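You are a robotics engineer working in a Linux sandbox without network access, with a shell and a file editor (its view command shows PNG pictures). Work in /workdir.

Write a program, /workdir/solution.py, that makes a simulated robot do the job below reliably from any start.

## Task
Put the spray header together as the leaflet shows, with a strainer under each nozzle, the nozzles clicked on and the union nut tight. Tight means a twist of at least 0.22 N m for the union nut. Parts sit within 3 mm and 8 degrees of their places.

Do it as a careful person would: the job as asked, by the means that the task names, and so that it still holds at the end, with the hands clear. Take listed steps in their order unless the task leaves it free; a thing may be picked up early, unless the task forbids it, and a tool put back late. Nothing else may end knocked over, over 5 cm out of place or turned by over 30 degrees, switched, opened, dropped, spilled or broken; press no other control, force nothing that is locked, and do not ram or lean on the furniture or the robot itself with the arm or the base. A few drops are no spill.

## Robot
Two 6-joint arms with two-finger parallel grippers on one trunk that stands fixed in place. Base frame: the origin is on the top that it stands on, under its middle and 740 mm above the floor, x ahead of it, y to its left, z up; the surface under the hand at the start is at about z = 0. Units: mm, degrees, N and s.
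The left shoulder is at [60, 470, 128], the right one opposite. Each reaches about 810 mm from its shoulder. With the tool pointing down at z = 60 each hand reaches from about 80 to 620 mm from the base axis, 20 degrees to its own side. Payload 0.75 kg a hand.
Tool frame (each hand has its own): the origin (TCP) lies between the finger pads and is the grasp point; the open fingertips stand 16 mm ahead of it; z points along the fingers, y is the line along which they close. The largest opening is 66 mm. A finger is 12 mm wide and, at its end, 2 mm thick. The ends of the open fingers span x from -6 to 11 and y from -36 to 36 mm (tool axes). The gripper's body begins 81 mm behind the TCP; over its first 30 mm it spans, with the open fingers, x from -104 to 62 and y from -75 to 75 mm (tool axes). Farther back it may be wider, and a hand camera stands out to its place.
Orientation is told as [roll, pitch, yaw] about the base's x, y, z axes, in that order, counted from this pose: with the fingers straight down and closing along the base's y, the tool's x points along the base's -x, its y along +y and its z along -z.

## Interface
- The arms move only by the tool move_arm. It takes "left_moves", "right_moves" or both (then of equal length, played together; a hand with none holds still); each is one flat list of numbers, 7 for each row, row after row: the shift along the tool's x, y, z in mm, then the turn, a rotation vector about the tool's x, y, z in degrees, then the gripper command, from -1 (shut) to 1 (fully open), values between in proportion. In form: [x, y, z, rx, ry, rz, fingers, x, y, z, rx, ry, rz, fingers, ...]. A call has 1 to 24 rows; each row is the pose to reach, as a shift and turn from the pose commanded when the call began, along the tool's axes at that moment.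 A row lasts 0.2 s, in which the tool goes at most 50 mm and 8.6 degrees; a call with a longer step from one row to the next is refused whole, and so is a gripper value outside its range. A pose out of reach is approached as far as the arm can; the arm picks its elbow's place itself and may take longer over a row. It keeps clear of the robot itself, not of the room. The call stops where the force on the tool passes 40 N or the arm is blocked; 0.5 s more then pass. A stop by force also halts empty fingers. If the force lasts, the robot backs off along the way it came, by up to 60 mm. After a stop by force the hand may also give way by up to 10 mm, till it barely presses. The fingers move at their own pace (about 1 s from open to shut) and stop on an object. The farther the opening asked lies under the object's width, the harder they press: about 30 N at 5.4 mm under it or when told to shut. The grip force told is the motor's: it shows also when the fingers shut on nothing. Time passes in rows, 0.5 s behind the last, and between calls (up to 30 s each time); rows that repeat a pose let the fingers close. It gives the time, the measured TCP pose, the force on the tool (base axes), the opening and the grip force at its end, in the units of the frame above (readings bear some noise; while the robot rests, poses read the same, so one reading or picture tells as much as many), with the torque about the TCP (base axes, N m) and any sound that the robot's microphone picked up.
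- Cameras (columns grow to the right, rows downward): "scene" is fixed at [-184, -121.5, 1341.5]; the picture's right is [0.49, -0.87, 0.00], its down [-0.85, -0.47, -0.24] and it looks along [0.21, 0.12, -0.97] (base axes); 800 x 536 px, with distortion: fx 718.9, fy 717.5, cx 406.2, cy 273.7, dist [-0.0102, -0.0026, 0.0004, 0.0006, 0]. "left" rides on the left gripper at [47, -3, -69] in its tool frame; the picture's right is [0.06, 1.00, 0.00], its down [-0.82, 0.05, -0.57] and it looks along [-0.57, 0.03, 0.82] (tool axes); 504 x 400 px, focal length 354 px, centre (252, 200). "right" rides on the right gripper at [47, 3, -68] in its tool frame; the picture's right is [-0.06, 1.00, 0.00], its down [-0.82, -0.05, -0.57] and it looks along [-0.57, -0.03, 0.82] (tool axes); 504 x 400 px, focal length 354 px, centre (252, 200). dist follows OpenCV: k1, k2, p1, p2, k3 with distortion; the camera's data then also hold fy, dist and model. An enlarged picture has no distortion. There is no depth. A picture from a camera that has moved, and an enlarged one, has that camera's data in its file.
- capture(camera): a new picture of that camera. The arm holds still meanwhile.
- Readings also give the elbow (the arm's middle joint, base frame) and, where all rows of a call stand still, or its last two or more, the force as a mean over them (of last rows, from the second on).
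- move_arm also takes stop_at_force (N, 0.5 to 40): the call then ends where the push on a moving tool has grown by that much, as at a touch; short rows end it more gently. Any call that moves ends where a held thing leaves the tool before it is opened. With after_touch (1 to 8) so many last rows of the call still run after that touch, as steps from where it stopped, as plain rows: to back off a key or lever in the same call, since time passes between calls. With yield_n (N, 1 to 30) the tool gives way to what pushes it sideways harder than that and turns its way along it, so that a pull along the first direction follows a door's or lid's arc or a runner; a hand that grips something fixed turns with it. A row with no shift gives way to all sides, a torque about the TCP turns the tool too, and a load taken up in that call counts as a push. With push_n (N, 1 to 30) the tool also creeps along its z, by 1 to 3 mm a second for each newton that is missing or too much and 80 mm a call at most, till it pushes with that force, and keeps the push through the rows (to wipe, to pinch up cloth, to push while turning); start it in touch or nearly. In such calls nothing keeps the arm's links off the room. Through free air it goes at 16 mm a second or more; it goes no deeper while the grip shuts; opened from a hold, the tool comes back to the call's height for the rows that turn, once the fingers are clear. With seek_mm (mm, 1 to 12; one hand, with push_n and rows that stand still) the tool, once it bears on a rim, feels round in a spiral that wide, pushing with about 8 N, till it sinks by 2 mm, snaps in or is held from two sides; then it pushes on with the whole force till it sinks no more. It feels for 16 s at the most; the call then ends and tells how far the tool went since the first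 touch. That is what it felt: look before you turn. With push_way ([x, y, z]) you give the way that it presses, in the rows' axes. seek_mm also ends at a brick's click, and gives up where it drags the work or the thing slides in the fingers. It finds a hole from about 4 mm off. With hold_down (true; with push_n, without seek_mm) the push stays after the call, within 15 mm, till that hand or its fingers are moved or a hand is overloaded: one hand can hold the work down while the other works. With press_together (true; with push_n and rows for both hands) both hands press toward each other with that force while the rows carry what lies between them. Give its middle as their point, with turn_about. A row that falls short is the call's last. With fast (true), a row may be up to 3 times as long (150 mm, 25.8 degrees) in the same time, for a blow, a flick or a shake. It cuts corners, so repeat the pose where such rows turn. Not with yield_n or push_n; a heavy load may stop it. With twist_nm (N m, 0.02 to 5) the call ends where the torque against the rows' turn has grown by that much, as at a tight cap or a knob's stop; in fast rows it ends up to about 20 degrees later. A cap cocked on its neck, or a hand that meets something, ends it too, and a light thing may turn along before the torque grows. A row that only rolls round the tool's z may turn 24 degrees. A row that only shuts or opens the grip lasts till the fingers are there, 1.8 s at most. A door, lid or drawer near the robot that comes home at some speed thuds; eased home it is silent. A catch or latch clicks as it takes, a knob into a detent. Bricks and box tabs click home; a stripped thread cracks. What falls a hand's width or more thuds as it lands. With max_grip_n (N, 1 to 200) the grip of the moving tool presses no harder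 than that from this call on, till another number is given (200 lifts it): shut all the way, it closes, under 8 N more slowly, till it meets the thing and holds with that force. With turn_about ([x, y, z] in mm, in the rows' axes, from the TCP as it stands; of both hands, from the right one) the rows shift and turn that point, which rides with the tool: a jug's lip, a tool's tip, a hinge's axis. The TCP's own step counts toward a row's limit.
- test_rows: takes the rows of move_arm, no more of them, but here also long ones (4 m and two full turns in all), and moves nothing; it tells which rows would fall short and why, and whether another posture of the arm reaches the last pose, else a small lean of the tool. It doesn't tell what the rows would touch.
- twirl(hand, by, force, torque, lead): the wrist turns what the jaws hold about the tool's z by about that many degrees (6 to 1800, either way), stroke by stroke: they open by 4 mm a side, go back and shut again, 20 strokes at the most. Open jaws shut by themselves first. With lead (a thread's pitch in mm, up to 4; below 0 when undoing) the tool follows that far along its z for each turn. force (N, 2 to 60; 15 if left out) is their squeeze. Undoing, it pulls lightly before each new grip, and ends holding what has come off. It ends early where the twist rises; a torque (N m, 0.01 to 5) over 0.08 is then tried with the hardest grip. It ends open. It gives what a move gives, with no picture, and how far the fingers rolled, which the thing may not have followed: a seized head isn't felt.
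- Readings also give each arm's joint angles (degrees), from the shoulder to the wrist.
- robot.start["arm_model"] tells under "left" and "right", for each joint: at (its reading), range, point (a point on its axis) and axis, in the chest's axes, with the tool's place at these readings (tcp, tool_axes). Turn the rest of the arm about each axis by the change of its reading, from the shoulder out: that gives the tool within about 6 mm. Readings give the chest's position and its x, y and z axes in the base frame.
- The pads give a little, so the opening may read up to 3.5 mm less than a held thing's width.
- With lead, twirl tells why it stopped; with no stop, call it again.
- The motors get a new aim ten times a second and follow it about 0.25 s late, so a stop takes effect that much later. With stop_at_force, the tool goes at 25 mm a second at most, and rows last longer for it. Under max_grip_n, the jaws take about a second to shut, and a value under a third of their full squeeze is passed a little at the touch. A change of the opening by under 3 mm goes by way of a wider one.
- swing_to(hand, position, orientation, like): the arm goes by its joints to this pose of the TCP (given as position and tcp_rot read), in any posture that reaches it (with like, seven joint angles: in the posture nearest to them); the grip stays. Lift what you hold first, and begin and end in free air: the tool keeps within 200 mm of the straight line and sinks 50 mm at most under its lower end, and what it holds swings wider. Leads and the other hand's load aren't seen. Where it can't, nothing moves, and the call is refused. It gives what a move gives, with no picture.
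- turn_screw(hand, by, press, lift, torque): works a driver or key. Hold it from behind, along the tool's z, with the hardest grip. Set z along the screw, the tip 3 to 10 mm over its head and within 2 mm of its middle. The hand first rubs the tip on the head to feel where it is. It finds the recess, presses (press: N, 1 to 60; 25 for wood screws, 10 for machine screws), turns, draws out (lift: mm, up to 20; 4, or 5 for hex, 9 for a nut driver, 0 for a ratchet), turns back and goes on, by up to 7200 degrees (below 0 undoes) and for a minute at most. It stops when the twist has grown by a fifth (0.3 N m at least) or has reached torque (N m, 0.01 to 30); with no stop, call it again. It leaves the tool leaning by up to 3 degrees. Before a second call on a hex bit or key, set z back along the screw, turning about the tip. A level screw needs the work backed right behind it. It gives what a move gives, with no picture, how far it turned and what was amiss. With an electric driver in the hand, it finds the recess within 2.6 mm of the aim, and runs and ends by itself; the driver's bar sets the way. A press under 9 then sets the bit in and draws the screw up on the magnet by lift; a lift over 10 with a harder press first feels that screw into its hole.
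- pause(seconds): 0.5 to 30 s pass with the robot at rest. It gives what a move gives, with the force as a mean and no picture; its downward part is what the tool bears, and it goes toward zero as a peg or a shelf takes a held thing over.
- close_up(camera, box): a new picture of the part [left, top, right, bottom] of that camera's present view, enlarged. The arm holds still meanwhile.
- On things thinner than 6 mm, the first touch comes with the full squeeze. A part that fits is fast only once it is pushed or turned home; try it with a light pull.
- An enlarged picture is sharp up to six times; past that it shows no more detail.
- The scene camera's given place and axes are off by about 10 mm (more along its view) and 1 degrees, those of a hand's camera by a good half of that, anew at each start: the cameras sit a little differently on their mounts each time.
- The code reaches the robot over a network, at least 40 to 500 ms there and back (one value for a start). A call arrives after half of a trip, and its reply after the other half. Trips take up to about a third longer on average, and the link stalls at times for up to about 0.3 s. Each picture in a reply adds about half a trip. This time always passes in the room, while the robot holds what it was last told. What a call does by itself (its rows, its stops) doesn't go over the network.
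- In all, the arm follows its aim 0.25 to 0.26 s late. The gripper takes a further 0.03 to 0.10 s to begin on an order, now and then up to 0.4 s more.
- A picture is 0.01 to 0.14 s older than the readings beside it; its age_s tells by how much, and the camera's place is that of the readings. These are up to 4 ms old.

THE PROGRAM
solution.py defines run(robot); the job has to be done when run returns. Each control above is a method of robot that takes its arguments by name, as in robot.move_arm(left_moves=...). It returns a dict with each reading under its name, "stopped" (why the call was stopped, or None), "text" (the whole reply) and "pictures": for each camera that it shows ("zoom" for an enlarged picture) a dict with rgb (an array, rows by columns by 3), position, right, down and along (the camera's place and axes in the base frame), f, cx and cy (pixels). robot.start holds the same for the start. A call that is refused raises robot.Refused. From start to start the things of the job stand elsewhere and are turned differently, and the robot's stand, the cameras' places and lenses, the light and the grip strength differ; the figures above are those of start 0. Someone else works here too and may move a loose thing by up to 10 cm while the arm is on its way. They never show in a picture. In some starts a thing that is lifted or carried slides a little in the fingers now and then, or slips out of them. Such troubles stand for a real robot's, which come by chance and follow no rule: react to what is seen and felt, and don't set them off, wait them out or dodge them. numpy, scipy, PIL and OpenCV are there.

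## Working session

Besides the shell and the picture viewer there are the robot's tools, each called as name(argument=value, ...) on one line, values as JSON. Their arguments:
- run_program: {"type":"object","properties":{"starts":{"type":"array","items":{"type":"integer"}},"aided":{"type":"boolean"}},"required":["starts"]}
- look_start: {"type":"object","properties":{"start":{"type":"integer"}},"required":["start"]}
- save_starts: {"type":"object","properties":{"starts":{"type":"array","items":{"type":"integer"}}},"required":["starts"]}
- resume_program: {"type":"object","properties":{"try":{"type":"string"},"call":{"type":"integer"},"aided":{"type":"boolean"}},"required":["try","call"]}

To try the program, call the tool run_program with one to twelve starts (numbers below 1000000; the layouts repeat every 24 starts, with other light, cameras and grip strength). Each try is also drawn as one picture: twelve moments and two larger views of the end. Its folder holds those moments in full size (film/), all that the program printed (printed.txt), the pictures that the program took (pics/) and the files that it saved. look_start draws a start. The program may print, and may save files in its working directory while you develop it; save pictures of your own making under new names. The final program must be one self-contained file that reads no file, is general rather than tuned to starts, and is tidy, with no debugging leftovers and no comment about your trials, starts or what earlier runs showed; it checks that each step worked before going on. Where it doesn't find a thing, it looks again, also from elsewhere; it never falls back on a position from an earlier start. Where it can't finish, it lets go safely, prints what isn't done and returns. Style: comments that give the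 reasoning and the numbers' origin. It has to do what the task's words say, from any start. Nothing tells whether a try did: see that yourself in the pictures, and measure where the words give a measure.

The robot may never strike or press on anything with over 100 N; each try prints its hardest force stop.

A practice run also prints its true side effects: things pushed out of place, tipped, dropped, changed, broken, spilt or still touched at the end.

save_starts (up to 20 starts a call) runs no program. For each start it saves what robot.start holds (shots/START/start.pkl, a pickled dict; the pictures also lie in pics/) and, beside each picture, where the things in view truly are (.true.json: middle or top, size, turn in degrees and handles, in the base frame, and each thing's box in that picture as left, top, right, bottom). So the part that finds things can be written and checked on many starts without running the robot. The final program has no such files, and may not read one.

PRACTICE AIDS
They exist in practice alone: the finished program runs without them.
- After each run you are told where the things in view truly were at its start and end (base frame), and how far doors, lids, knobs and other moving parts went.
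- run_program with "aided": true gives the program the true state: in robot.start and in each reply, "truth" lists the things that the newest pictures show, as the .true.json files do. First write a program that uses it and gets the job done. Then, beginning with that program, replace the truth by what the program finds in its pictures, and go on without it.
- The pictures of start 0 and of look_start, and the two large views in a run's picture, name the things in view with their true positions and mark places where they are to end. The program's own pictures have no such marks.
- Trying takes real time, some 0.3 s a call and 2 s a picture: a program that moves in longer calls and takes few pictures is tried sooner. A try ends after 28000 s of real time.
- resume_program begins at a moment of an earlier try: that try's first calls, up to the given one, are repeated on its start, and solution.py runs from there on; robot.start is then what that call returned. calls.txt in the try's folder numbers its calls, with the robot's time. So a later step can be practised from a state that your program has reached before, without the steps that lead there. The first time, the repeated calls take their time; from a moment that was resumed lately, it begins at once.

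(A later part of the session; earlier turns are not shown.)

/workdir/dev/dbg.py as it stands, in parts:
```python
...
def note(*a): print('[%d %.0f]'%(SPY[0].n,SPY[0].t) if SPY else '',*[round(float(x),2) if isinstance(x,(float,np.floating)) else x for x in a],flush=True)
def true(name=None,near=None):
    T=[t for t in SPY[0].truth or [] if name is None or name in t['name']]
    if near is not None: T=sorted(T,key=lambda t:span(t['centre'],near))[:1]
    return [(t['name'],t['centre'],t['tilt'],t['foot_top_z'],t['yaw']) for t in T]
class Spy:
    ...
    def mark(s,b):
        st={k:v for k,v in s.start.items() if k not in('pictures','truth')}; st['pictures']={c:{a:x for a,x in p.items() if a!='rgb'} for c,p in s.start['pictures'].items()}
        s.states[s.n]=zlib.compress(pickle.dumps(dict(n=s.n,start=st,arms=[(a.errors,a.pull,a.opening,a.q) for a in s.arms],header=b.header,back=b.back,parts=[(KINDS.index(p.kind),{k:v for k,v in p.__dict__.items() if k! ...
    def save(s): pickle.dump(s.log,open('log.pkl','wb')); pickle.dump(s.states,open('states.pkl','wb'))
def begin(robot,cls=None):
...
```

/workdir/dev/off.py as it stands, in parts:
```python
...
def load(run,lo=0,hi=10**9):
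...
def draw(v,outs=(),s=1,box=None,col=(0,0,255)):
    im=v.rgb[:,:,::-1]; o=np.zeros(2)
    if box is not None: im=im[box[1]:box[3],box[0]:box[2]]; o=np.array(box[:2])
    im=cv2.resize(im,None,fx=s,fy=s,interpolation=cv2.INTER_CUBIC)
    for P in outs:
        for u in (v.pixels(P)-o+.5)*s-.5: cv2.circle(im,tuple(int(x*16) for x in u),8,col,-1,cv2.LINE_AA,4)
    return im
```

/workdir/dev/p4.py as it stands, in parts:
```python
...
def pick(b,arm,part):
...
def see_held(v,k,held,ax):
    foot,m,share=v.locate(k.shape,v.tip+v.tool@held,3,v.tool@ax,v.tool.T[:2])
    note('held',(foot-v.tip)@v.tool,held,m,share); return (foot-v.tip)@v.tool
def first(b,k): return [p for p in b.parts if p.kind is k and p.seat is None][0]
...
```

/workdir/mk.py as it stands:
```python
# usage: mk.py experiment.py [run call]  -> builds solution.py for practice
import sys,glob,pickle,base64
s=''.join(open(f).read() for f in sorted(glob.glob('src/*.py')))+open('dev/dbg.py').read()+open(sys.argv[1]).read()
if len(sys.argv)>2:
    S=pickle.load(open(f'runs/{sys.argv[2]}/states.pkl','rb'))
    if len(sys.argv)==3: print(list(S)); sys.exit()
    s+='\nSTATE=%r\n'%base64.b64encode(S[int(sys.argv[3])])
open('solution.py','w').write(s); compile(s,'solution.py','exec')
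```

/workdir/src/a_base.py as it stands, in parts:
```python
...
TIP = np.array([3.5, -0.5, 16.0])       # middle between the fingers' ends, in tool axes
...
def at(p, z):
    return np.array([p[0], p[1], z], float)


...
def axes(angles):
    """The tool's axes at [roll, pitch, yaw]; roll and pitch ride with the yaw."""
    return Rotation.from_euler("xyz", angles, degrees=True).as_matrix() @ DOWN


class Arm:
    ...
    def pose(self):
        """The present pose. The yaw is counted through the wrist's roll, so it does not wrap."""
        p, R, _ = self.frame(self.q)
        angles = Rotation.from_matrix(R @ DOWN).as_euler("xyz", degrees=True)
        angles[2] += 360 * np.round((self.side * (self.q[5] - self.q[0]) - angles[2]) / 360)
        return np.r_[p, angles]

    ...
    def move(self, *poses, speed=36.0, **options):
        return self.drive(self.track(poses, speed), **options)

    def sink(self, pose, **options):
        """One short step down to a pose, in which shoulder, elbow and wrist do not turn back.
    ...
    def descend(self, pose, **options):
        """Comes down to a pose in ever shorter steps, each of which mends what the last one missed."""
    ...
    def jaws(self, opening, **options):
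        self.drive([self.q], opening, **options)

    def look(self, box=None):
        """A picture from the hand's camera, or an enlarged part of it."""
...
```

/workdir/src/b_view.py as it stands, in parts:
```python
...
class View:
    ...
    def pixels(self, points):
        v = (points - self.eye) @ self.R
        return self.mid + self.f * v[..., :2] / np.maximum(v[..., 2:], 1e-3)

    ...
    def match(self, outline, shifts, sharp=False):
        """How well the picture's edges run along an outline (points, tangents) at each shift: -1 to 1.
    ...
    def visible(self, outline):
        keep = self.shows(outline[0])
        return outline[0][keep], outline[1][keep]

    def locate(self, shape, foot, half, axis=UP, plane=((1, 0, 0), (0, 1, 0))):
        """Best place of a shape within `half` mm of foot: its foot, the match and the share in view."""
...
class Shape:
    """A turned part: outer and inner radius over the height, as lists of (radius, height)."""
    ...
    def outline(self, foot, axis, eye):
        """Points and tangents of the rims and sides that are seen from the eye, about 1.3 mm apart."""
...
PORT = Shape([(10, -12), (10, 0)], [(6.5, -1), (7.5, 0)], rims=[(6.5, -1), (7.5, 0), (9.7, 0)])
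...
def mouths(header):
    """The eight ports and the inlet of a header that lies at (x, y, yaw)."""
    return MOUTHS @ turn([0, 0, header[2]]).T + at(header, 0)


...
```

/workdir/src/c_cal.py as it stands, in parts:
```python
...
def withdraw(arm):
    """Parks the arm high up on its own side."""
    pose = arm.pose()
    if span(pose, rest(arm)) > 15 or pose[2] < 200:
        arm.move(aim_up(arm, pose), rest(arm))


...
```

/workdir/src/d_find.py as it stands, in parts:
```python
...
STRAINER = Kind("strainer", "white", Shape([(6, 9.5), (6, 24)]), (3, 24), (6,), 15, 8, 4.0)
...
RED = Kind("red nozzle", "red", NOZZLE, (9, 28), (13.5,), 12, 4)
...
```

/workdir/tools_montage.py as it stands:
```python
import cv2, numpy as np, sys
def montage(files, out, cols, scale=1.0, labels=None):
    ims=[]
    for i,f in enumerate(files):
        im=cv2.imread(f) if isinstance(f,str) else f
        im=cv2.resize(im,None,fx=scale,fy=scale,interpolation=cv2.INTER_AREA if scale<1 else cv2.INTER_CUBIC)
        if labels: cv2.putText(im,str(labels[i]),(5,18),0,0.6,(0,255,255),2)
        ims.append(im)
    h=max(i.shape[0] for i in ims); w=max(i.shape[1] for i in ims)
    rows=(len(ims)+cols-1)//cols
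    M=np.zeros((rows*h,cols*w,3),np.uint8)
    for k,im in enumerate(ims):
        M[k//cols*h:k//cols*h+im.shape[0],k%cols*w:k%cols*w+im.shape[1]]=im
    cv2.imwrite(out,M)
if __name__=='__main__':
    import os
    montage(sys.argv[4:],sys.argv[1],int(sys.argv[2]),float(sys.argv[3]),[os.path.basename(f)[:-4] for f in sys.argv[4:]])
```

resume_program(try="023_start0", call=179, aided=true)

```text
start 0: the program ran to its end; ended at 369 s after 50 calls; force stops 0; side effects: union nut is still touched; picture: runs/024_start0/film.png
truly, at the start (base frame, mm): spray header middle [203.0, 62.0, 20.0], turned -108.0 degrees; jet strainer middle [61.0, 302.0, 16.0], turned 111.0 degrees; jet strainer middle [103.0, 318.0, 16.0], turned 111.0 degrees; jet strainer middle [144.0, 333.0, 16.0], turned 111.0 degrees; jet strainer middle [185.0, 349.0, 16.0], turned 111.0 degrees; jet strainer middle [77.0, 261.0, 16.0], turned 111.0 degrees; jet strainer middle [118.0, 277.0, 16.0], turned 111.0 degrees; jet strainer middle [159.0, 292.0, 16.0], turned 111.0 degrees; jet strainer middle [200.0, 308.0, 16.0], turned 111.0 degrees; flow restrictor middle [337.0, 173.0, 14.0], turned 127.0 degrees; sealing washer middle [336.0, 129.0, 4.0], turned 87.0 degrees; hose tail middle [352.0, 63.0, 22.0], turned 94.0 degrees; red nozzle middle [148.0, -133.0, 17.0], turned 99.0 degrees; blue nozzle middle [88.0, -191.0, 17.0], turned 85.0 degrees; blue nozzle middle [33.0, -217.0, 17.0], turned 105.0 degrees; red nozzle middle [223.0, -139.0, 17.0], turned 76.0 degrees
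truly, at the end (base frame, mm): spray header middle [202.0, 60.0, 20.0], turned -110.0 degrees; jet strainer middle [61.0, 302.0, 16.0], turned 111.0 degrees; jet strainer middle [103.0, 318.0, 16.0], turned 111.0 degrees; jet strainer middle [144.0, 333.0, 16.0], turned 111.0 degrees; jet strainer middle [185.0, 349.0, 16.0], turned 111.0 degrees; jet strainer middle [77.0, 261.0, 16.0], turned 111.0 degrees; jet strainer middle [118.0, 277.0, 16.0], turned 111.0 degrees; jet strainer middle [159.0, 292.0, 16.0], turned 111.0 degrees; jet strainer middle [200.0, 308.0, 16.0], turned 111.0 degrees; red nozzle middle [148.0, -133.0, 17.0], turned 99.0 degrees; blue nozzle middle [88.0, -191.0, 17.0], turned 85.0 degrees; blue nozzle middle [33.0, -217.0, 17.0], turned 105.0 degrees; red nozzle middle [223.0, -139.0, 17.0], turned 76.0 degrees; red nozzle middle [30.0, -126.0, 17.0], turned 102.0 degrees; blue nozzle middle [310.0, -230.0, 17.0], turned 74.0 degrees; blue nozzle middle [312.0, -173.0, 17.0], turned 67.0 degrees
42.3 None  -109.0
[210 353] roll 5 went 5.69 [199.69  65.07  33.69   0.17   1.15] M [-0.19, 0.01, 0.73] [-3.2  7.2  1.6] 42.7 None  -109.0
[211 354] roll 5 went 5.9 [199.52  67.18  33.59   0.28   1.71] M [-0.15, 0.05, 0.63] [-4.3  9.6  7.2] 42.1 None  -109.0
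[212 355] roll 5 went 7.28 [200.82  67.61  33.48   0.1    1.66] M [0.23, 0.25, 0.25] [-0.8  5.8  7. ] 42.1 None  -109.0
[213 356] roll 5 went 4.28 [201.21  66.3   33.28  -0.04   1.18] M [0.29, 0.05, 0.34] [-2.6  5.8  3.6] 41.8 None  -109.0
[214 356] roll 5 went 2.99 [201.7   65.43  33.58  -0.08   1.02] M [0.05, 0.07, 0.65] [-3.6  7.7  0. ] 41.8 None  -109.0
[215 357] roll 5 went 3.99 [202.15  65.21  33.48  -0.1    0.96] M [-0.12, -0.05, 0.82] [-2.5  3.8  2. ] 42.0 None  -109.0
[216 358] roll 5 went 4.39 [202.38  66.88  33.48  -0.19   1.29] M [-0.17, -0.07, 0.95] [-3.9  5.7  5.7] 42.4 None  -109.0
[217 359] roll 5 went 6.78 [203.55  68.63  33.38  -0.51   1.51] M [-0.07, -0.16, 0.63] [-3.6  8.7  4.4] 41.9 None  -109.0
[218 359] roll 5 went 4.69 [204.42  69.94  33.38  -0.69   1.77] M [0.1, -0.01, 0.62] [-2.5  6.   5.9] 41.1 None  -109.0
[219 360] roll 5 went 4.39 [205.54  70.51  32.87  -0.67   1.63] M [0.24, 0.02, 0.76] [-2.   7.6  7.5] 41.1 None  -109.0
[220 361] roll 5 went 5.49 [206.88  71.35  33.06  -0.82   1.8 ] M [0.27, 0.05, 0.63] [-2.4 11.5  5.4] 40.9 None  -109.0
[221 362] roll 5 went 6.18 [208.    69.16  32.76  -0.78   0.98] M [0.18, 0.06, 0.42] [-1.3  6.4  1.1] 41.2 None  -109.0
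[222 363] roll 5 went 3.4 [207.93  67.74  32.87  -0.69   0.77] M [0.23, 0.24, 0.62] [-0.9  4.3  5.9] 41.3 None  -109.0
[223 364] roll 5 went 7.0 [210.28  68.93  33.05  -0.7    0.88] M [0.14, 0.03, 0.33] [-0.3  5.2  0.5] 40.3 None  -109.0
[224 364] roll 5 went 3.8 [211.71  69.68  32.95  -0.79   0.99] M [0.25, 0.2, 0.48] [0.1 7.1 0.1] 39.3 None  -109.0
[225 365] roll 5 went 4.8 [213.78  70.56  33.04  -0.95   1.03] M [0.38, 0.33, 0.53] [1.  6.6 0.4] 39.0 None  -109.0
[226 366] roll 5 went 1.2 [214.05  70.52  33.04  -0.92   1.04] M [0.12, 0.16, 1.13] [-1.2  8.6  0.1] 39.0 None  -109.0
[227 367] roll 5 went 11.51 [219.    70.2   32.84  -0.82   0.86] M [0.11, 0.1, 0.06] [ 2.3  6.3 -0.3] 36.9 None  -109.0
[228 368] roll 5 went 4.41 [221.48  69.72  32.84  -0.52   0.81] M [0.13, 0.08, 0.17] [5.5 2.6 1.7] 35.1 None  -109.0
[229 369] roll 5 went 3.71 [222.13  69.43  32.84  -0.53   0.77] M [0.1, 0.01, 0.26] [ 1.5  8.8 -0.9] 34.6 None  -110.0
[229 369] ['stopped', 'text', 'time', 'chest position', 'chest axes', 'truth', 'pictures']
```

```bash
cd /workdir; cut -c1-190 runs/024_start0/printed.txt | head -60; rm -f tmp/m.png; python3 tools_montage.py tmp/m.png 3 0.9 $(ls runs/024_start0/film/* | tail -3)
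```

```text
[181 307] roll -60 went -59.36 [204.66  57.55  41.2    0.09  -0.5 ] M [0.14, 0.07, -0.05] [ 1.9 -3.3  1.7] 58.1 None  -108.0
[183 311] roll 150 went 149.08 [202.69  61.25  40.05   0.17  -0.15] M [0.07, -0.34, 0.1] [ 1.1 -2.9 -0.4] 42.3 None  -108.0
[184 313] roll 150 went 150.44 [205.67  59.51  39.2   -0.55  -0.42] M [0.06, -0.09, 0.0] [-0.2 -3.6  7.4] 42.2 None  -108.0
[186 316] roll -150 went -149.23 [201.56  63.57  38.96   0.22   0.52] M [0.04, -0.07, 0.0] [0.2 0.7 2. ] 58.5 None  -108.0
[187 318] roll -150 went -149.99 [204.14  57.9   38.58   0.18  -0.71] M [-0.17, -0.14, -0.04] [-1.8  4.  -0.1] 58.5 None  -108.0
[189 322] roll 150 went 149.08 [202.2   61.92  37.75   0.28   0.05] M [0.18, -0.39, 0.01] [ 0.5 -3.  -0.1] 42.3 None  -108.0
[190 324] roll 150 went 149.94 [206.39  59.62  37.2   -0.55  -0.42] M [-0.1, -0.02, 0.08] [-1.4  1.1  1.6] 42.1 None  -108.0
[192 327] roll -150 went -149.23 [201.56  64.23  36.76   0.33   0.72] M [0.05, -0.06, -0.04] [-0.5  0.3  1.3] 58.0 None  -108.0
[193 329] roll -150 went -149.89 [204.26  57.73  36.47   0.07  -0.8 ] M [0.13, 0.01, -0.02] [-0.4 -0.6  2. ] 58.0 None  -108.0
[195 333] roll 150 went 149.39 [201.67  62.57  35.56   0.29   0.24] M [0.1, -0.25, 0.0] [ 1.6 -6.4  0.4] 41.8 None  -108.0
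[196 335] roll 150 went 150.23 [206.41  59.72  34.9   -0.65  -0.4 ] M [0.35, -0.1, 0.06] [ 1.3 -4.   2.4] 41.8 None  -108.0
[198 338] roll -150 went -149.33 [201.74  64.55  34.76   0.33   0.82] M [0.2, 0.04, 0.01] [ 1.2 -3.   1.5] 57.8 None  -108.0
[199 340] roll -150 went -149.8 [204.48  58.02  34.47   0.07  -0.8 ] M [0.22, 0.01, -0.06] [-0.4 -2.3  1. ] 57.8 None  -108.0
[201 344] roll 150 went 149.19 [201.78  62.7   34.05   0.4    0.34] M [0.04, -0.44, 0.0] [-0.5 -2.1  0.6] 41.9 None  -109.0
[202 345] roll 150 went 39.81 [203.52  64.67  33.76  -0.04   0.81] M [0.19, 0.19, -0.53] [1.5 0.7 0.5] 41.9 stopped in row 4 (left hand): the torque grew by the amount asked; the commanded p
[202 345] elbow: [3.6, -513.8, 426.2]
left joints allow a turn about the tool's z of: [150.0, -200.0]
chest position: [-0.1, 0.0, 128.1]
chest axes: [[1.0, 0.0, 0.0], [0.0, 1.0, 0.0], [0.0, 0.0, 1.0]]
stopped in row 4 (left hand): the torque grew by the amount asked; the commanded pose is now the measured one
[204 348] roll -60 went -59.64 [200.13  62.    33.64   0.56   0.25] M [-0.02, -0.01, 0.03] [-0.4  2.4  0.2] 57.7 None  -109.0
[206 350] roll 5 went 3.29 [200.05  63.08  33.66   0.49   0.57] M [-0.13, -0.13, 0.23] [-2.4  5.6 -0.1] 41.9 None  -108.0
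[207 351] roll 5 went 3.49 [200.91  62.52  33.66   0.41   0.38] M [0.17, 0.11, 0.5] [-0.5 -2.   0.1] 41.6 None  -108.0
[208 352] roll 5 went 3.39 [200.89  62.65  33.69   0.14   0.49] M [-0.1, -0.21, 0.74] [-0.8  0.7  0.5] 41.8 None  -108.0
[209 352] roll 5 went 4.39 [200.52  63.29  33.69   0.09   0.68] M [-0.17, -0.1, 0.77] [-2.3  2.2  2.7] 42.3 None  -109.0
[210 353] roll 5 went 5.69 [199.69  65.07  33.69   0.17   1.15] M [-0.19, 0.01, 0.73] [-3.2  7.2  1.6] 42.7 None  -109.0
[211 354] roll 5 went 5.9 [199.52  67.18  33.59   0.28   1.71] M [-0.15, 0.05, 0.63] [-4.3  9.6  7.2] 42.1 None  -109.0
[212 355] roll 5 went 7.28 [200.82  67.61  33.48   0.1    1.66] M [0.23, 0.25, 0.25] [-0.8  5.8  7. ] 42.1 None  -109.0
[213 356] roll 5 went 4.28 [201.21  66.3   33.28  -0.04   1.18] M [0.29, 0.05, 0.34] [-2.6  5.8  3.6] 41.8 None  -109.0
[214 356] roll 5 went 2.99 [201.7   65.43  33.58  -0.08   1.02] M [0.05, 0.07, 0.65] [-3.6  7.7  0. ] 41.8 None  -109.0
[215 357] roll 5 went 3.99 [202.15  65.21  33.48  -0.1    0.96] M [-0.12, -0.05, 0.82] [-2.5  3.8  2. ] 42.0 None  -109.0
[216 358] roll 5 went 4.39 [202.38  66.88  33.48  -0.19   1.29] M [-0.17, -0.07, 0.95] [-3.9  5.7  5.7] 42.4 None  -109.0
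[217 359] roll 5 went 6.78 [203.55  68.63  33.38  -0.51   1.51] M [-0.07, -0.16, 0.63] [-3.6  8.7  4.4] 41.9 None  -109.0
[218 359] roll 5 went 4.69 [204.42  69.94  33.38  -0.69   1.77] M [0.1, -0.01, 0.62] [-2.5  6.   5.9] 41.1 None  -109.0
[219 360] roll 5 went 4.39 [205.54  70.51  32.87  -0.67   1.63] M [0.24, 0.02, 0.76] [-2.   7.6  7.5] 41.1 None  -109.0
[220 361] roll 5 went 5.49 [206.88  71.35  33.06  -0.82   1.8 ] M [0.27, 0.05, 0.63] [-2.4 11.5  5.4] 40.9 None  -109.0
[221 362] roll 5 went 6.18 [208.    69.16  32.76  -0.78   0.98] M [0.18, 0.06, 0.42] [-1.3  6.4  1.1] 41.2 None  -109.0
[222 363] roll 5 went 3.4 [207.93  67.74  32.87  -0.69   0.77] M [0.23, 0.24, 0.62] [-0.9  4.3  5.9] 41.3 None  -109.0
[223 364] roll 5 went 7.0 [210.28  68.93  33.05  -0.7    0.88] M [0.14, 0.03, 0.33] [-0.3  5.2  0.5] 40.3 None  -109.0
[224 364] roll 5 went 3.8 [211.71  69.68  32.95  -0.79   0.99] M [0.25, 0.2, 0.48] [0.1 7.1 0.1] 39.3 None  -109.0
[225 365] roll 5 went 4.8 [213.78  70.56  33.04  -0.95   1.03] M [0.38, 0.33, 0.53] [1.  6.6 0.4] 39.0 None  -109.0
[226 366] roll 5 went 1.2 [214.05  70.52  33.04  -0.92   1.04] M [0.12, 0.16, 1.13] [-1.2  8.6  0.1] 39.0 None  -109.0
[227 367] roll 5 went 11.51 [219.    70.2   32.84  -0.82   0.86] M [0.11, 0.1, 0.06] [ 2.3  6.3 -0.3] 36.9 None  -109.0
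[228 368] roll 5 went 4.41 [221.48  69.72  32.84  -0.52   0.81] M [0.13, 0.08, 0.17] [5.5 2.6 1.7] 35.1 None  -109.0
[229 369] roll 5 went 3.71 [222.13  69.43  32.84  -0.53   0.77] M [0.1, 0.01, 0.26] [ 1.5  8.8 -0.9] 34.6 None  -110.0
[229 369] ['stopped', 'text', 'time', 'chest position', 'chest axes', 'truth', 'pictures']
```

```bash
cd /workdir; grep -il crack runs/024_start0/* 2>/dev/null; sed '/^def run/,$d' dev/p4.py > dev/p6.py; cat >> dev/p6.py <<'EOF'
def place(b,arm,part,held,ax,mouth,rim,zs,yaw,lim=11):
    k=part.kind; m=mouths(b.header)[mouth]
    R=axes([0,0,yaw]); hover=np.r_[at(m,rim+38)-R@held-R[:,0]*(k.shape.radius+2),0,0,yaw]
    arm.move(np.r_[hover[:2],115,hover[3:]],hover)
    v=arm.look(); held=see_held(v,k,held,ax)
    q,mt,sh=v.locate(PORT,m,4); note('target',q-m,mt,sh)
    g=np.r_[at(q,0)-R@held,0,0,yaw]
    arm.descend(g+[0,0,rim+1,0,0,0]); note('over',arm.pose()[:3]-g[:3])
    for z in zs:
        s=arm.sink(g+[0,0,z,0,0,0]); e=arm.pose()[:3]-g[:3]; t=arm.reply['text']; note(z,e,arm.force,s,t[t.index('1.0]]')+5:],true(k.name.split()[-1],m))
        if arm.force[2]>lim: break
    arm.look(); arm.jaws(k.width+10); arm.move(hover); arm.look(); note(true(k.name.split()[-1],m),true('strainer',m),true('header'))
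def run(robot):
    r,b=begin(robot); L,R=b.arms; arm=L
    try:
        p=arm.pose(); arm.move(np.r_[p[:2],130,p[3:]])
        M=mouths(b.header); k=int(np.argmin(M[:,1])); note(M[k])
        p=first(b,STRAINER); h,ax=pick(b,L,p); place(b,L,p,h,ax,k,36,(32,29,26,23,20,17,14),-30); withdraw(L); r.mark(b)
        p=[p for p in b.parts if p.kind is RED and p.foot[0]>100][0]; h,ax=pick(b,R,p); place(b,R,p,h,ax,k,48,(44,40,37,34,31,28,25,22,19,16,13,10,7,4),60,33)
    except Exception: traceback.print_exc()
    finally: r.save()
EOF
python3 mk.py dev/p6.py 023_start0 179
```

```text
(no output)
```

resume_program(try="023_start0", call=179, aided=true)

```text
start 0: the program ran to its end; ended at 383 s after 62 calls; force stops 3, the hardest at 41 N; side effects: none; picture: runs/025_start0/film.png
truly, at the start (base frame, mm): spray header middle [203.0, 62.0, 20.0], turned -108.0 degrees; jet strainer middle [61.0, 302.0, 16.0], turned 111.0 degrees; jet strainer middle [103.0, 318.0, 16.0], turned 111.0 degrees; jet strainer middle [144.0, 333.0, 16.0], turned 111.0 degrees; jet strainer middle [185.0, 349.0, 16.0], turned 111.0 degrees; jet strainer middle [77.0, 261.0, 16.0], turned 111.0 degrees; jet strainer middle [118.0, 277.0, 16.0], turned 111.0 degrees; jet strainer middle [159.0, 292.0, 16.0], turned 111.0 degrees; jet strainer middle [200.0, 308.0, 16.0], turned 111.0 degrees; flow restrictor middle [337.0, 173.0, 14.0], turned 127.0 degrees; sealing washer middle [336.0, 129.0, 4.0], turned 87.0 degrees; hose tail middle [352.0, 63.0, 22.0], turned 94.0 degrees; red nozzle middle [148.0, -133.0, 17.0], turned 99.0 degrees; blue nozzle middle [88.0, -191.0, 17.0], turned 85.0 degrees; blue nozzle middle [33.0, -217.0, 17.0], turned 105.0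 degrees; red nozzle middle [223.0, -139.0, 17.0], turned 76.0 degrees
truly, at the end (base frame, mm): spray header middle [203.0, 61.0, 20.0], turned -108.0 degrees; jet strainer middle [183.0, -17.0, 9.0], turned 44.0 degrees; jet strainer middle [103.0, 320.0, 16.0], turned 110.0 degrees; jet strainer middle [144.0, 335.0, 16.0], turned 110.0 degrees; jet strainer middle [185.0, 350.0, 16.0], turned 110.0 degrees; jet strainer middle [76.0, 264.0, 16.0], turned 110.0 degrees; jet strainer middle [118.0, 279.0, 16.0], turned 110.0 degrees; jet strainer middle [159.0, 293.0, 16.0], turned 110.0 degrees; jet strainer middle [200.0, 308.0, 16.0], turned 110.0 degrees; hose tail middle [203.0, 60.0, 70.0], turned 6.0 degrees; red nozzle middle [148.0, -133.0, 17.0], turned 99.0 degrees; blue nozzle middle [88.0, -191.0, 17.0], turned 85.0 degrees; blue nozzle middle [33.0, -217.0, 17.0], turned 105.0 degrees; red nozzle middle [180.0, -14.0, 14.0], turned -136.0 degrees; red nozzle middle [30.0, -126.0, 17.0], turned 102.0 degrees; blue nozzle middle [310.0, -230.0, 17.0], turned 74.0 degrees
zle', [197.0, -61.0, 53.0], 1, [36.0, 69.0], 134.0)]
[229 370] 28 [-7.1   5.39 34.82] [-10.4   3.9  19.7] None  [('red nozzle', [198.0, -60.0, 52.0], 1, [36.0, 69.0], 130.0)]
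[230 371] 25 [-6.59  6.11 34.39] [-13.2   5.6  25.9] None  [('red nozzle', [198.0, -60.0, 52.0], 0, [36.0, 69.0], 129.0)]
[231 372] 22 [-5.3   7.73 32.83] [-16.5   3.6  32.1] None  [('red nozzle', [199.0, -59.0, 52.0], 2, [35.0, 69.0], 128.0)]
[232 374] 19 [-6.18  8.56 29.54] [ 0.5  3.  -2.1] stopped in row 3 (right hand): the force on the tool passed its limit at 40 N (the readings are from after the stop); the commanded pose is now the measured one 
stops so far: 1, the hardest at 40 N
stopped in row 3 (right hand): the force on the tool passed its limit at 40 N (the readings are from after the stop); the commanded pose is now the measured one [('red nozzle', [198.0, -58.0, 52.0], 1, [36.0, 69.0], 128.0)]
[233 375] 16 [-6.2   8.42 29.53] [-1.8  3.7  8.8] None 
stops so far: 1, the hardest at 40 N [('red nozzle', [198.0, -58.0, 52.0], 1, [36.0, 69.0], 128.0)]
[234 376] 13 [-6.01  8.5  29.32] [-5.9  0.9 23.4] None 
stops so far: 1, the hardest at 40 N [('red nozzle', [199.0, -58.0, 52.0], 1, [36.0, 69.0], 128.0)]
[235 377] 10 [-6.03  9.45 25.04] [0.6 4.2 0.7] stopped in row 3 (right hand): the force on the tool passed its limit at 40 N (the readings are from after the stop); the commanded pose is now the measured one 
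stops so far: 2, the hardest at 40 N
stopped in row 3 (right hand): the force on the tool passed its limit at 40 N (the readings are from after the stop); the commanded pose is now the measured one [('red nozzle', [198.0, -58.0, 53.0], 1, [36.0, 69.0], 128.0)]
[236 379] 7 [-5.9   9.45 24.9 ] [-4.9 -4.3 18.3] None 
stops so far: 2, the hardest at 40 N [('red nozzle', [199.0, -58.0, 53.0], 1, [36.0, 69.0], 128.0)]
[237 380] 4 [-5.98  9.55 25.06] [1.2 3.4 3.1] stopped in row 3 (right hand): the force on the tool passed its limit at 41 N (the readings are from after the stop); the commanded pose is now the measured one 
stops so far: 3, the hardest at 41 N
stopped in row 3 (right hand): the force on the tool passed its limit at 41 N (the readings are from after the stop); the commanded pose is now the measured one [('red nozzle', [199.0, -58.0, 53.0], 1, [36.0, 70.0], 128.0)]
[241 383] [('red nozzle', [180.0, -14.0, 14.0], 88, [-5.0, 33.0], -136.0)] [('jet strainer', [182.0, -18.0, 9.0], 92, [1.0, 17.0], 44.0)] [('spray header', [203.0, 61.0, 20.0], 0, [0.0, 40.0], -108.0)]
```

```bash
cd /workdir; cut -c1-220 runs/025_start0/printed.txt | head -34; rm -f tmp/m.png; python3 tools_montage.py tmp/m.png 4 0.85 $(ls runs/025_start0/pics/* | tail -8)
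```

```text
[181 307] [207.21 -65.13  36.  ]
[181 307] yaw (np.float64(10.0), np.int64(0))
[183 310] pick strainer [ 62.89 300.45   4.  ] 0.89 [-1.2  -1.09  0.  ]
[190 319] grip 10.7 [0.01 0.16 0.82] [ 0.12  0.27 -0.3  -0.1  -0.09  0.  ] [ 0.7 -3.6  1.5]
[191 321] lifted 10.7
[193 324] held [ 2.53 -0.2  15.82] [ 0.09  0.   15.82] 0.63 0.43
[193 324] target [ 0.33 -2.05  0.  ] 0.89 1.0
[199 332] over [ 0.99 -0.57 37.79]
[200 333] 32 [ 0.85 -1.13 37.65] [ 1.7 -6.6 15.4] None  [('jet strainer', [211.0, -68.0, 48.0], 0, [36.0, 60.0], 81.0)]
[204 335] [('jet strainer', [202.0, -61.0, 42.0], 80, [31.0, 52.0], 71.0)] [('jet strainer', [202.0, -61.0, 42.0], 80, [31.0, 52.0], 71.0)] [('spray header', [203.0, 61.0, 20.0], 0, [0.0, 40.0], -108.0)]
[205 339] yaw (np.float64(10.0), np.int64(0))
[207 342] pick red nozzle [ 225.16 -140.32    0.  ] 0.9 [1.14 1.   0.  ]
[215 352] grip 25.8 [-0.2  -0.14 -0.8 ] [-0.02  0.54 -0.01  0.1  -0.   -0.1 ] [1.5 2.5 7. ]
[216 354] lifted 25.8
[218 357] held [-0.42  0.03 11.2 ] [-0.19  0.   11.2 ] 0.69 0.69
[218 357] target [ 0.27 -0.52  0.  ] 0.41 1.0
[223 363] over [-0.37  0.03 47.77]
[224 364] 44 [-0.88  1.93 46.44] [0.  1.5 5.9] None  [('red nozzle', [204.0, -64.0, 63.0], 1, [47.0, 80.0], 135.0)]
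[225 365] 40 [-2.43  3.98 43.91] [-0.1  4.5  8.3] None  [('red nozzle', [203.0, -62.0, 61.0], 1, [44.0, 78.0], 135.0)]
[226 366] 37 [-8.13  4.34 37.25] [-1.7  6.7  5.8] None  [('red nozzle', [197.0, -61.0, 54.0], 2, [37.0, 71.0], 135.0)]
[227 368] 34 [-8.59  4.08 35.56] [-5.7  5.1  5.9] None  [('red nozzle', [197.0, -61.0, 53.0], 1, [36.0, 70.0], 134.0)]
[228 369] 31 [-8.27  4.39 35.25] [-9.7  1.  11.6] None  [('red nozzle', [197.0, -61.0, 53.0], 1, [36.0, 69.0], 134.0)]
[229 370] 28 [-7.1   5.39 34.82] [-10.4   3.9  19.7] None  [('red nozzle', [198.0, -60.0, 52.0], 1, [36.0, 69.0], 130.0)]
[230 371] 25 [-6.59  6.11 34.39] [-13.2   5.6  25.9] None  [('red nozzle', [198.0, -60.0, 52.0], 0, [36.0, 69.0], 129.0)]
[231 372] 22 [-5.3   7.73 32.83] [-16.5   3.6  32.1] None  [('red nozzle', [199.0, -59.0, 52.0], 2, [35.0, 69.0], 128.0)]
[232 374] 19 [-6.18  8.56 29.54] [ 0.5  3.  -2.1] stopped in row 3 (right hand): the force on the tool passed its limit at 40 N (the readings are from after the stop); the commanded pose is now the measured one 
stops so far: 1, the hardest at 40 N
stopped in row 3 (right hand): the force on the tool passed its limit at 40 N (the readings are from after the stop); the commanded pose is now the measured one [('red nozzle', [198.0, -58.0, 52.0], 1, [36.0, 69.0], 128.
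[233 375] 16 [-6.2   8.42 29.53] [-1.8  3.7  8.8] None 
stops so far: 1, the hardest at 40 N [('red nozzle', [198.0, -58.0, 52.0], 1, [36.0, 69.0], 128.0)]
[234 376] 13 [-6.01  8.5  29.32] [-5.9  0.9 23.4] None 
stops so far: 1, the hardest at 40 N [('red nozzle', [199.0, -58.0, 52.0], 1, [36.0, 69.0], 128.0)]
[235 377] 10 [-6.03  9.45 25.04] [0.6 4.2 0.7] stopped in row 3 (right hand): the force on the tool passed its limit at 40 N (the readings are from after the stop); the commanded pose is now the measured one 
stops so far: 2, the hardest at 40 NTraceback (most recent call last):
  File "/workdir/tools_montage.py", line 17, in <module>
    montage(sys.argv[4:],sys.argv[1],int(sys.argv[2]),float(sys.argv[3]),[os.path.basename(f)[:-4] for f in sys.argv[4:]])
    ~~~~~~~^^^^^^^^^^^^^^^^^^^^^^^^^^^^^^^^^^^^^^^^^^^^^^^^^^^^^^^^^^^^^^^^^^^^^^^^^^^^^^^^^^^^^^^^^^^^^^^^^^^^^^^^^^^^^^^
  File "/workdir/tools_montage.py", line 6, in montage
    im=cv2.resize(im,None,fx=scale,fy=scale,interpolation=cv2.INTER_AREA if scale<1 else cv2.INTER_CUBIC)
cv2.error: OpenCV(4.12.0) /io/opencv/modules/imgproc/src/resize.cpp:4208: error: (-215:Assertion failed) !ssize.empty() in function 'resize'
```

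View /workdir/tmp/m.png

```text
The path /workdir/tmp/m.png does not exist. Please provide a valid path.
```

```bash
cd /workdir; rm -f tmp/m.png; cat > dev/n2.py <<'EOF'
exec(open('/workdir/dev/off.py').read())
arms,V,L=load('025_start0'); M=[]
for v in V[:4]:
    o=[]
    if v is V[1]:
        for x in (0.09,2.53): o.append(STRAINER.shape.outline(v.tip+v.tool@[x,0,15.8],-v.tool[:,2],v.eye)[0])
        M.append(draw(v,[],4,[160,100,340,250])); M.append(draw(v,o[:1],4,[160,100,340,250]));M.append(draw(v,o[1:],4,[160,100,340,250]))
    else: M.append(draw(v,[],4,[160,60,340,210] if v is not V[2] else [160,100,340,250]))
montage(M,'tmp/m.png',3,0.75)
EOF
python3 dev/n2.py
```

```text
(no output)
```

View /workdir/tmp/m.png

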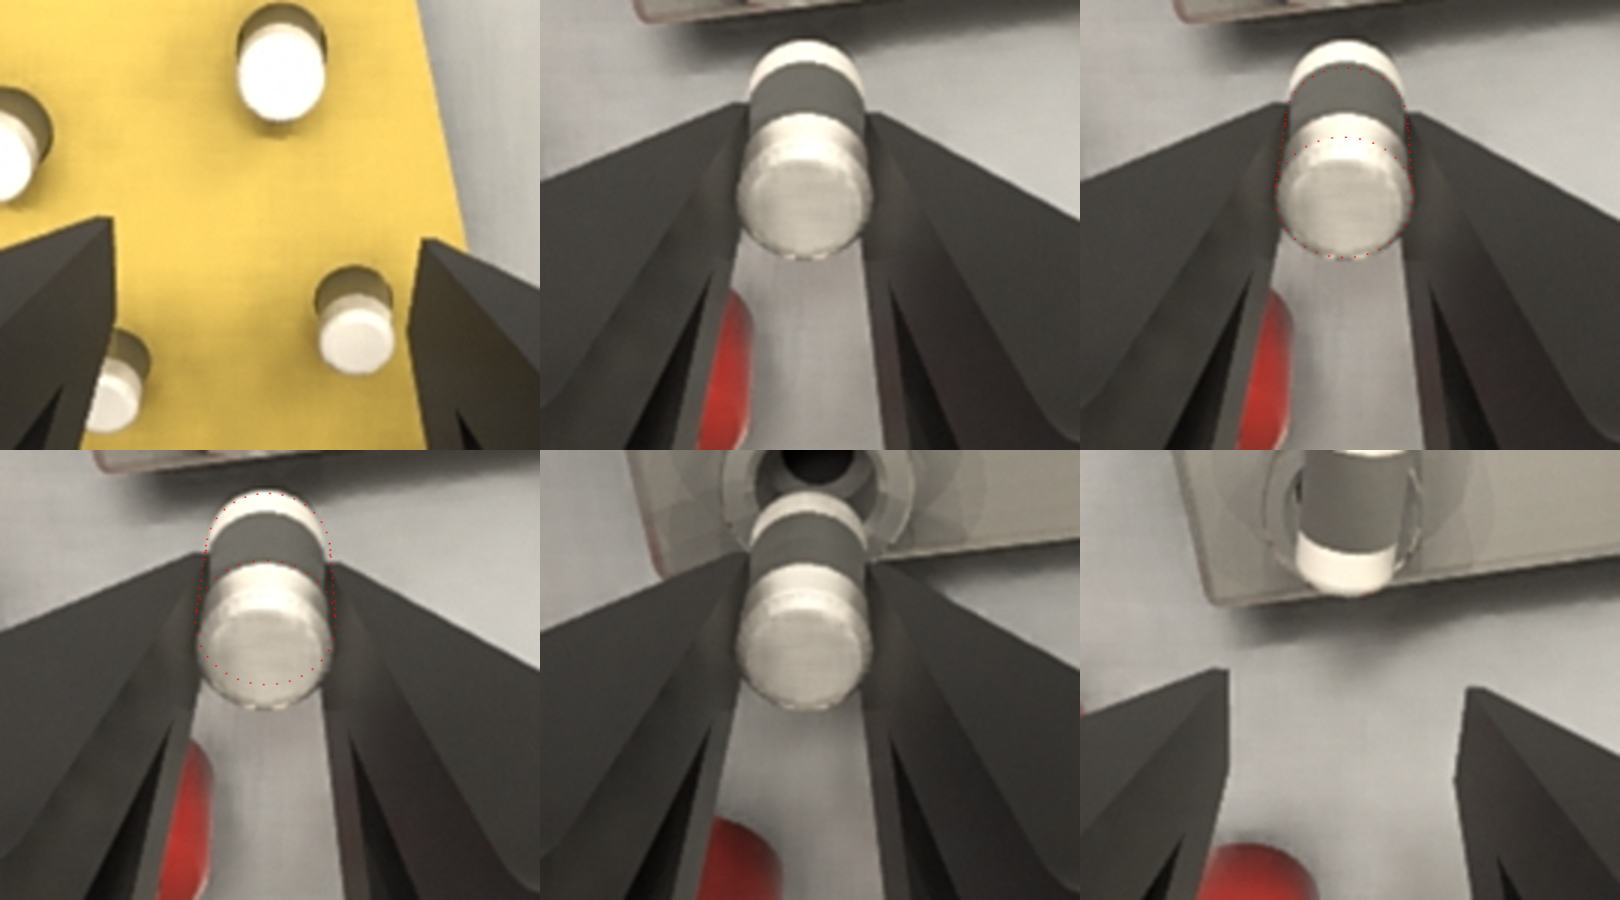

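```bash
cd /workdir; rm -f tmp/m.png; cat > dev/n3.py <<'EOF'
exec(open('/workdir/dev/off.py').read())
from scipy.optimize import minimize
arms,V,L=load('025_start0'); v=V[1]
def mk(p): rb,zb,rm,zc,rc,zt,rt=p; return Shape([(rb,0),(rb,zb),(rm,zb),(rm,zc),(rc,zc),(rc,zt),(rt,24)],rims=[(rb,0),(rb,zb),(rc,zc),(rc,zt),(rt,24)])
def sc(x,z):
    return -sum(w.match(w.visible(mk(x[2:]).outline(w.tip+w.tool@[x[0],x[1],z],-w.tool[:,2],w.eye)),np.zeros((1,3)),True)[0] for w in (V[1],))
M=[]
for z in (14.5,15.8,17.3):
    x=np.array([0.1-(z-15.8)*.5,0,6,3.5,5.8,19,6,23,5]); 
    for it in range(6):
        for i in range(9):
            c=[x+np.eye(9)[i]*d for d in np.linspace(-.6,.6,13)*(1 if it<3 else .3)*(2 if i in(3,5) else 1)]; c=[y for y in c if y[7]<23.9]; x=min(c,key=lambda y:sc(y,z))
    print(z,x,sc(x,z)); M.append(draw(v,[mk(x[2:]).outline(v.tip+v.tool@[x[0],x[1],z],-v.tool[:,2],v.eye)[0]],7,[210,100,290,200]))
montage(M,'tmp/m.png',3)
EOF
python3 dev/n3.py
```

```text
14.5 [ 0.15  0.07  5.4   5.24  4.9  16.8   5.41 21.81  4.67] -0.3306105
15.8 [-0.56  0.03  5.63  5.5   5.04 16.52  5.43 21.74  4.67] -0.33618498
17.3 [-1.27  0.1   5.73  5.52  5.07 17.3   5.73 22.55  4.69] -0.31455532
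```

View /workdir/tmp/m.png

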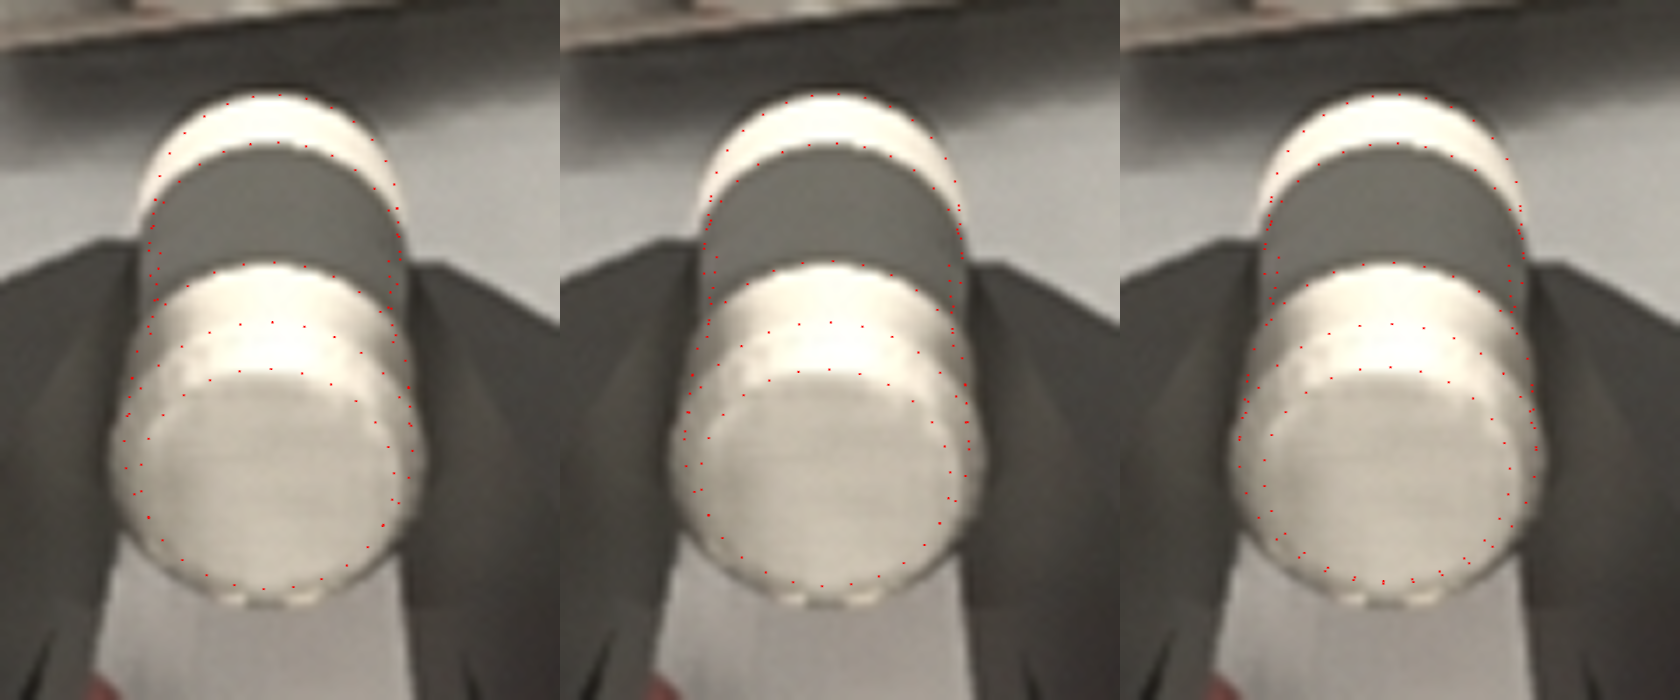

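```bash
cd /workdir; python3 - <<'EOF'
s=open('dev/p6.py').read()
s=s.replace("v=arm.look(); held=see_held(v,k,held,ax)\n    q,mt,sh=v.locate(PORT,m,4)","v=arm.look(); see_held(v,k,held,ax)\n    q,mt,sh=v.locate(PORT,m,4)")
s=s.replace("t[t.index('1.0]]')+5:]","t[t.index('1.0]]')+5:][:90]")
s=s.replace("h,ax=pick(b,L,p); place(","""h,ax=pick(b,L,p)
        L.move(np.r_[230,200,130,0,0,0],np.r_[240,-20,120,0,0,-30]); L.look([190,80,316,210]); c=L.pose()[:3]+[0,0,-4]
        R.move(np.r_[200,-200,200,0,0,60]); A=axes([0,-45,60]); R.move(np.r_[c-A@(np.array([47,0,-69])+160*np.array([-.33,0,.94])-TIP),0,-45,60]); v=R.look(); u=v.pixels(c); R.look([int(u[0]-42),int(u[1]-42),int(u[0]+42),int(u[1]+42)]); note('side',L.pose(),h); R.move(np.r_[200,-200,200,0,0,60]); withdraw(R)
        place(""")
open('dev/p7.py','w').write(s)
EOF
python3 mk.py dev/p7.py 023_start0 179
```

```text
(no output)
```

resume_program(try="023_start0", call=179, aided=true)

```text
start 0: the program ran to its end; ended at 395 s after 70 calls; force stops 1, the hardest at 41 N; side effects: none; picture: runs/026_start0/film.png
truly, at the start (base frame, mm): spray header middle [203.0, 62.0, 20.0], turned -108.0 degrees; jet strainer middle [61.0, 302.0, 16.0], turned 111.0 degrees; jet strainer middle [103.0, 318.0, 16.0], turned 111.0 degrees; jet strainer middle [144.0, 333.0, 16.0], turned 111.0 degrees; jet strainer middle [185.0, 349.0, 16.0], turned 111.0 degrees; jet strainer middle [77.0, 261.0, 16.0], turned 111.0 degrees; jet strainer middle [118.0, 277.0, 16.0], turned 111.0 degrees; jet strainer middle [159.0, 292.0, 16.0], turned 111.0 degrees; jet strainer middle [200.0, 308.0, 16.0], turned 111.0 degrees; flow restrictor middle [337.0, 173.0, 14.0], turned 127.0 degrees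; sealing washer middle [336.0, 129.0, 4.0], turned 87.0 degrees; hose tail middle [352.0, 63.0, 22.0], turned 94.0 degrees; red nozzle middle [148.0, -133.0, 17.0], turned 99.0 degrees; blue nozzle middle [88.0, -191.0, 17.0], turned 85.0 degrees; blue nozzle middle [33.0, -217.0, 17.0], turned 105.0 degrees; red nozzle middle [223.0, -139.0, 17.0], turned 76.0 degrees
truly, at the end (base frame, mm): spray header middle [203.0, 61.0, 20.0], turned -108.0 degrees; jet strainer middle [181.0, 9.0, 6.0], turned 46.0 degrees; jet strainer middle [103.0, 320.0, 16.0], turned 110.0 degrees; jet strainer middle [144.0, 335.0, 16.0], turned 110.0 degrees; jet strainer middle [186.0, 350.0, 16.0], turned 110.0 degrees; jet strainer middle [76.0, 264.0, 16.0], turned 110.0 degrees; jet strainer middle [118.0, 279.0, 16.0], turned 110.0 degrees; jet strainer middle [159.0, 294.0, 16.0], turned 110.0 degrees; jet strainer middle [200.0, 308.0, 16.0], turned 110.0 degrees; hose tail middle [203.0, 60.0, 70.0], turned 6.0 degrees; red nozzle middle [148.0, -133.0, 17.0], turned 99.0 degrees; blue nozzle middle [88.0, -191.0, 17.0], turned 85.0 degrees; blue nozzle middle [33.0, -217.0, 17.0], turned 105.0 degrees; red nozzle middle [206.0, -64.0, 41.0], turned 128.0 degrees; red nozzle middle [30.0, -126.0, 17.0], turned 102.0 degrees; blue nozzle middle [310.0, -230.0, 17.0], turned 74.0 degrees
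.0], -108.0)]
[213 352] yaw (np.float64(10.0), np.int64(0))
[215 355] pick red nozzle [ 225.28 -140.2     0.  ] 0.87 [1.25 1.12 0.  ]
[222 364] grip 26.2 [-0.    0.45  0.12] [ 0.14  0.17 -0.5   0.1  -0.2   0.11] [0.9 0.  4.7]
[223 366] lifted 26.3
[225 369] held [ 0.35  0.08 12.12] [ 0.09  0.   12.12] 0.68 0.71
[225 369] target [ 0.27 -0.68  0.  ] 0.85 1.0
[231 376] over [ 0.25 -0.14 49.88]
[232 377] 44 [ 0.37  0.88 44.63] [0.5 1.4 3.4] None  [('red nozzle', [206.0, -65.0, 61.0], 0, [45.0, 78.0], 135.0)]
[233 378] 40 [ 0.22 -0.23 39.59] [0.2 1.2 4.1] None  [('red nozzle', [205.0, -66.0, 57.0], 0, [40.0, 73.0], 135.0)]
[234 379] 37 [ 0.3   0.16 37.19] [0.5 1.7 4. ] None  [('red nozzle', [205.0, -66.0, 54.0], 0, [37.0, 71.0], 135.0)]
[235 381] 34 [ 0.36  0.42 34.84] [0.8 1.5 3.5] None  [('red nozzle', [206.0, -65.0, 52.0], 0, [35.0, 68.0], 135.0)]
[236 382] 31 [ 0.32  0.94 32.2 ] [ 0.8 -1.1  4.8] None  [('red nozzle', [206.0, -65.0, 49.0], 1, [32.0, 66.0], 135.0)]
[237 383] 28 [ 0.48  0.92 30.19] [1.  2.2 6.3] None  [('red nozzle', [206.0, -65.0, 47.0], 1, [30.0, 64.0], 135.0)]
[238 384] 25 [ 0.16  1.   28.47] [ 1.3  2.1 10.8] None  [('red nozzle', [206.0, -65.0, 45.0], 1, [28.0, 62.0], 135.0)]
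[239 385] 22 [ 0.58  0.78 23.43] [-1.  -2.7  7.5] None 
heard: snap [('red nozzle', [206.0, -65.0, 41.0], 0, [24.0, 57.0], 132.0)]
[240 387] 19 [ 0.58  0.88 23.02] [-0.7 -2.6 13.3] None  [('red nozzle', [206.0, -65.0, 41.0], 0, [24.0, 57.0], 131.0)]
[241 388] 16 [ 0.63  0.97 22.94] [-1.9 -3.5 22.6] None  [('red nozzle', [206.0, -65.0, 40.0], 0, [24.0, 57.0], 131.0)]
[242 389] 13 [ 1.11  1.7  21.2 ] [-1.8 -8.2 29.3] None  [('red nozzle', [206.0, -64.0, 40.0], 0, [24.0, 57.0], 129.0)]
[243 390] 10 [ 1.86  3.12 14.01] [-0.4 -4.8 28.8] None  [('red nozzle', [206.0, -64.0, 40.0], 0, [24.0, 57.0], 128.0)]
[244 391] 7 [ 1.89  3.3  13.19] [-2.8 -6.9 30.4] None  [('red nozzle', [206.0, -64.0, 40.0], 0, [24.0, 57.0], 128.0)]
[245 393] 4 [ 1.9   3.11 12.1 ] [-0.9 -1.  -0.1] stopped in row 3 (right hand): the force on the tool passed its limit at 41 N (the readings are from after the stop); the commanded pose is now the measured one 
stops so far: 1, the hardest at 41 N
stopped in row 3 (right hand): the force on the tool [('red nozzle', [206.0, -64.0, 41.0], 0, [24.0, 57.0], 128.0)]
[249 395] [('red nozzle', [206.0, -64.0, 41.0], 0, [24.0, 57.0], 128.0)] [('jet strainer', [181.0, 9.0, 6.0], 90, [-2.0, 14.0], 46.0)] [('spray header', [203.0, 61.0, 20.0], 0, [0.0, 40.0], -108.0)]
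```

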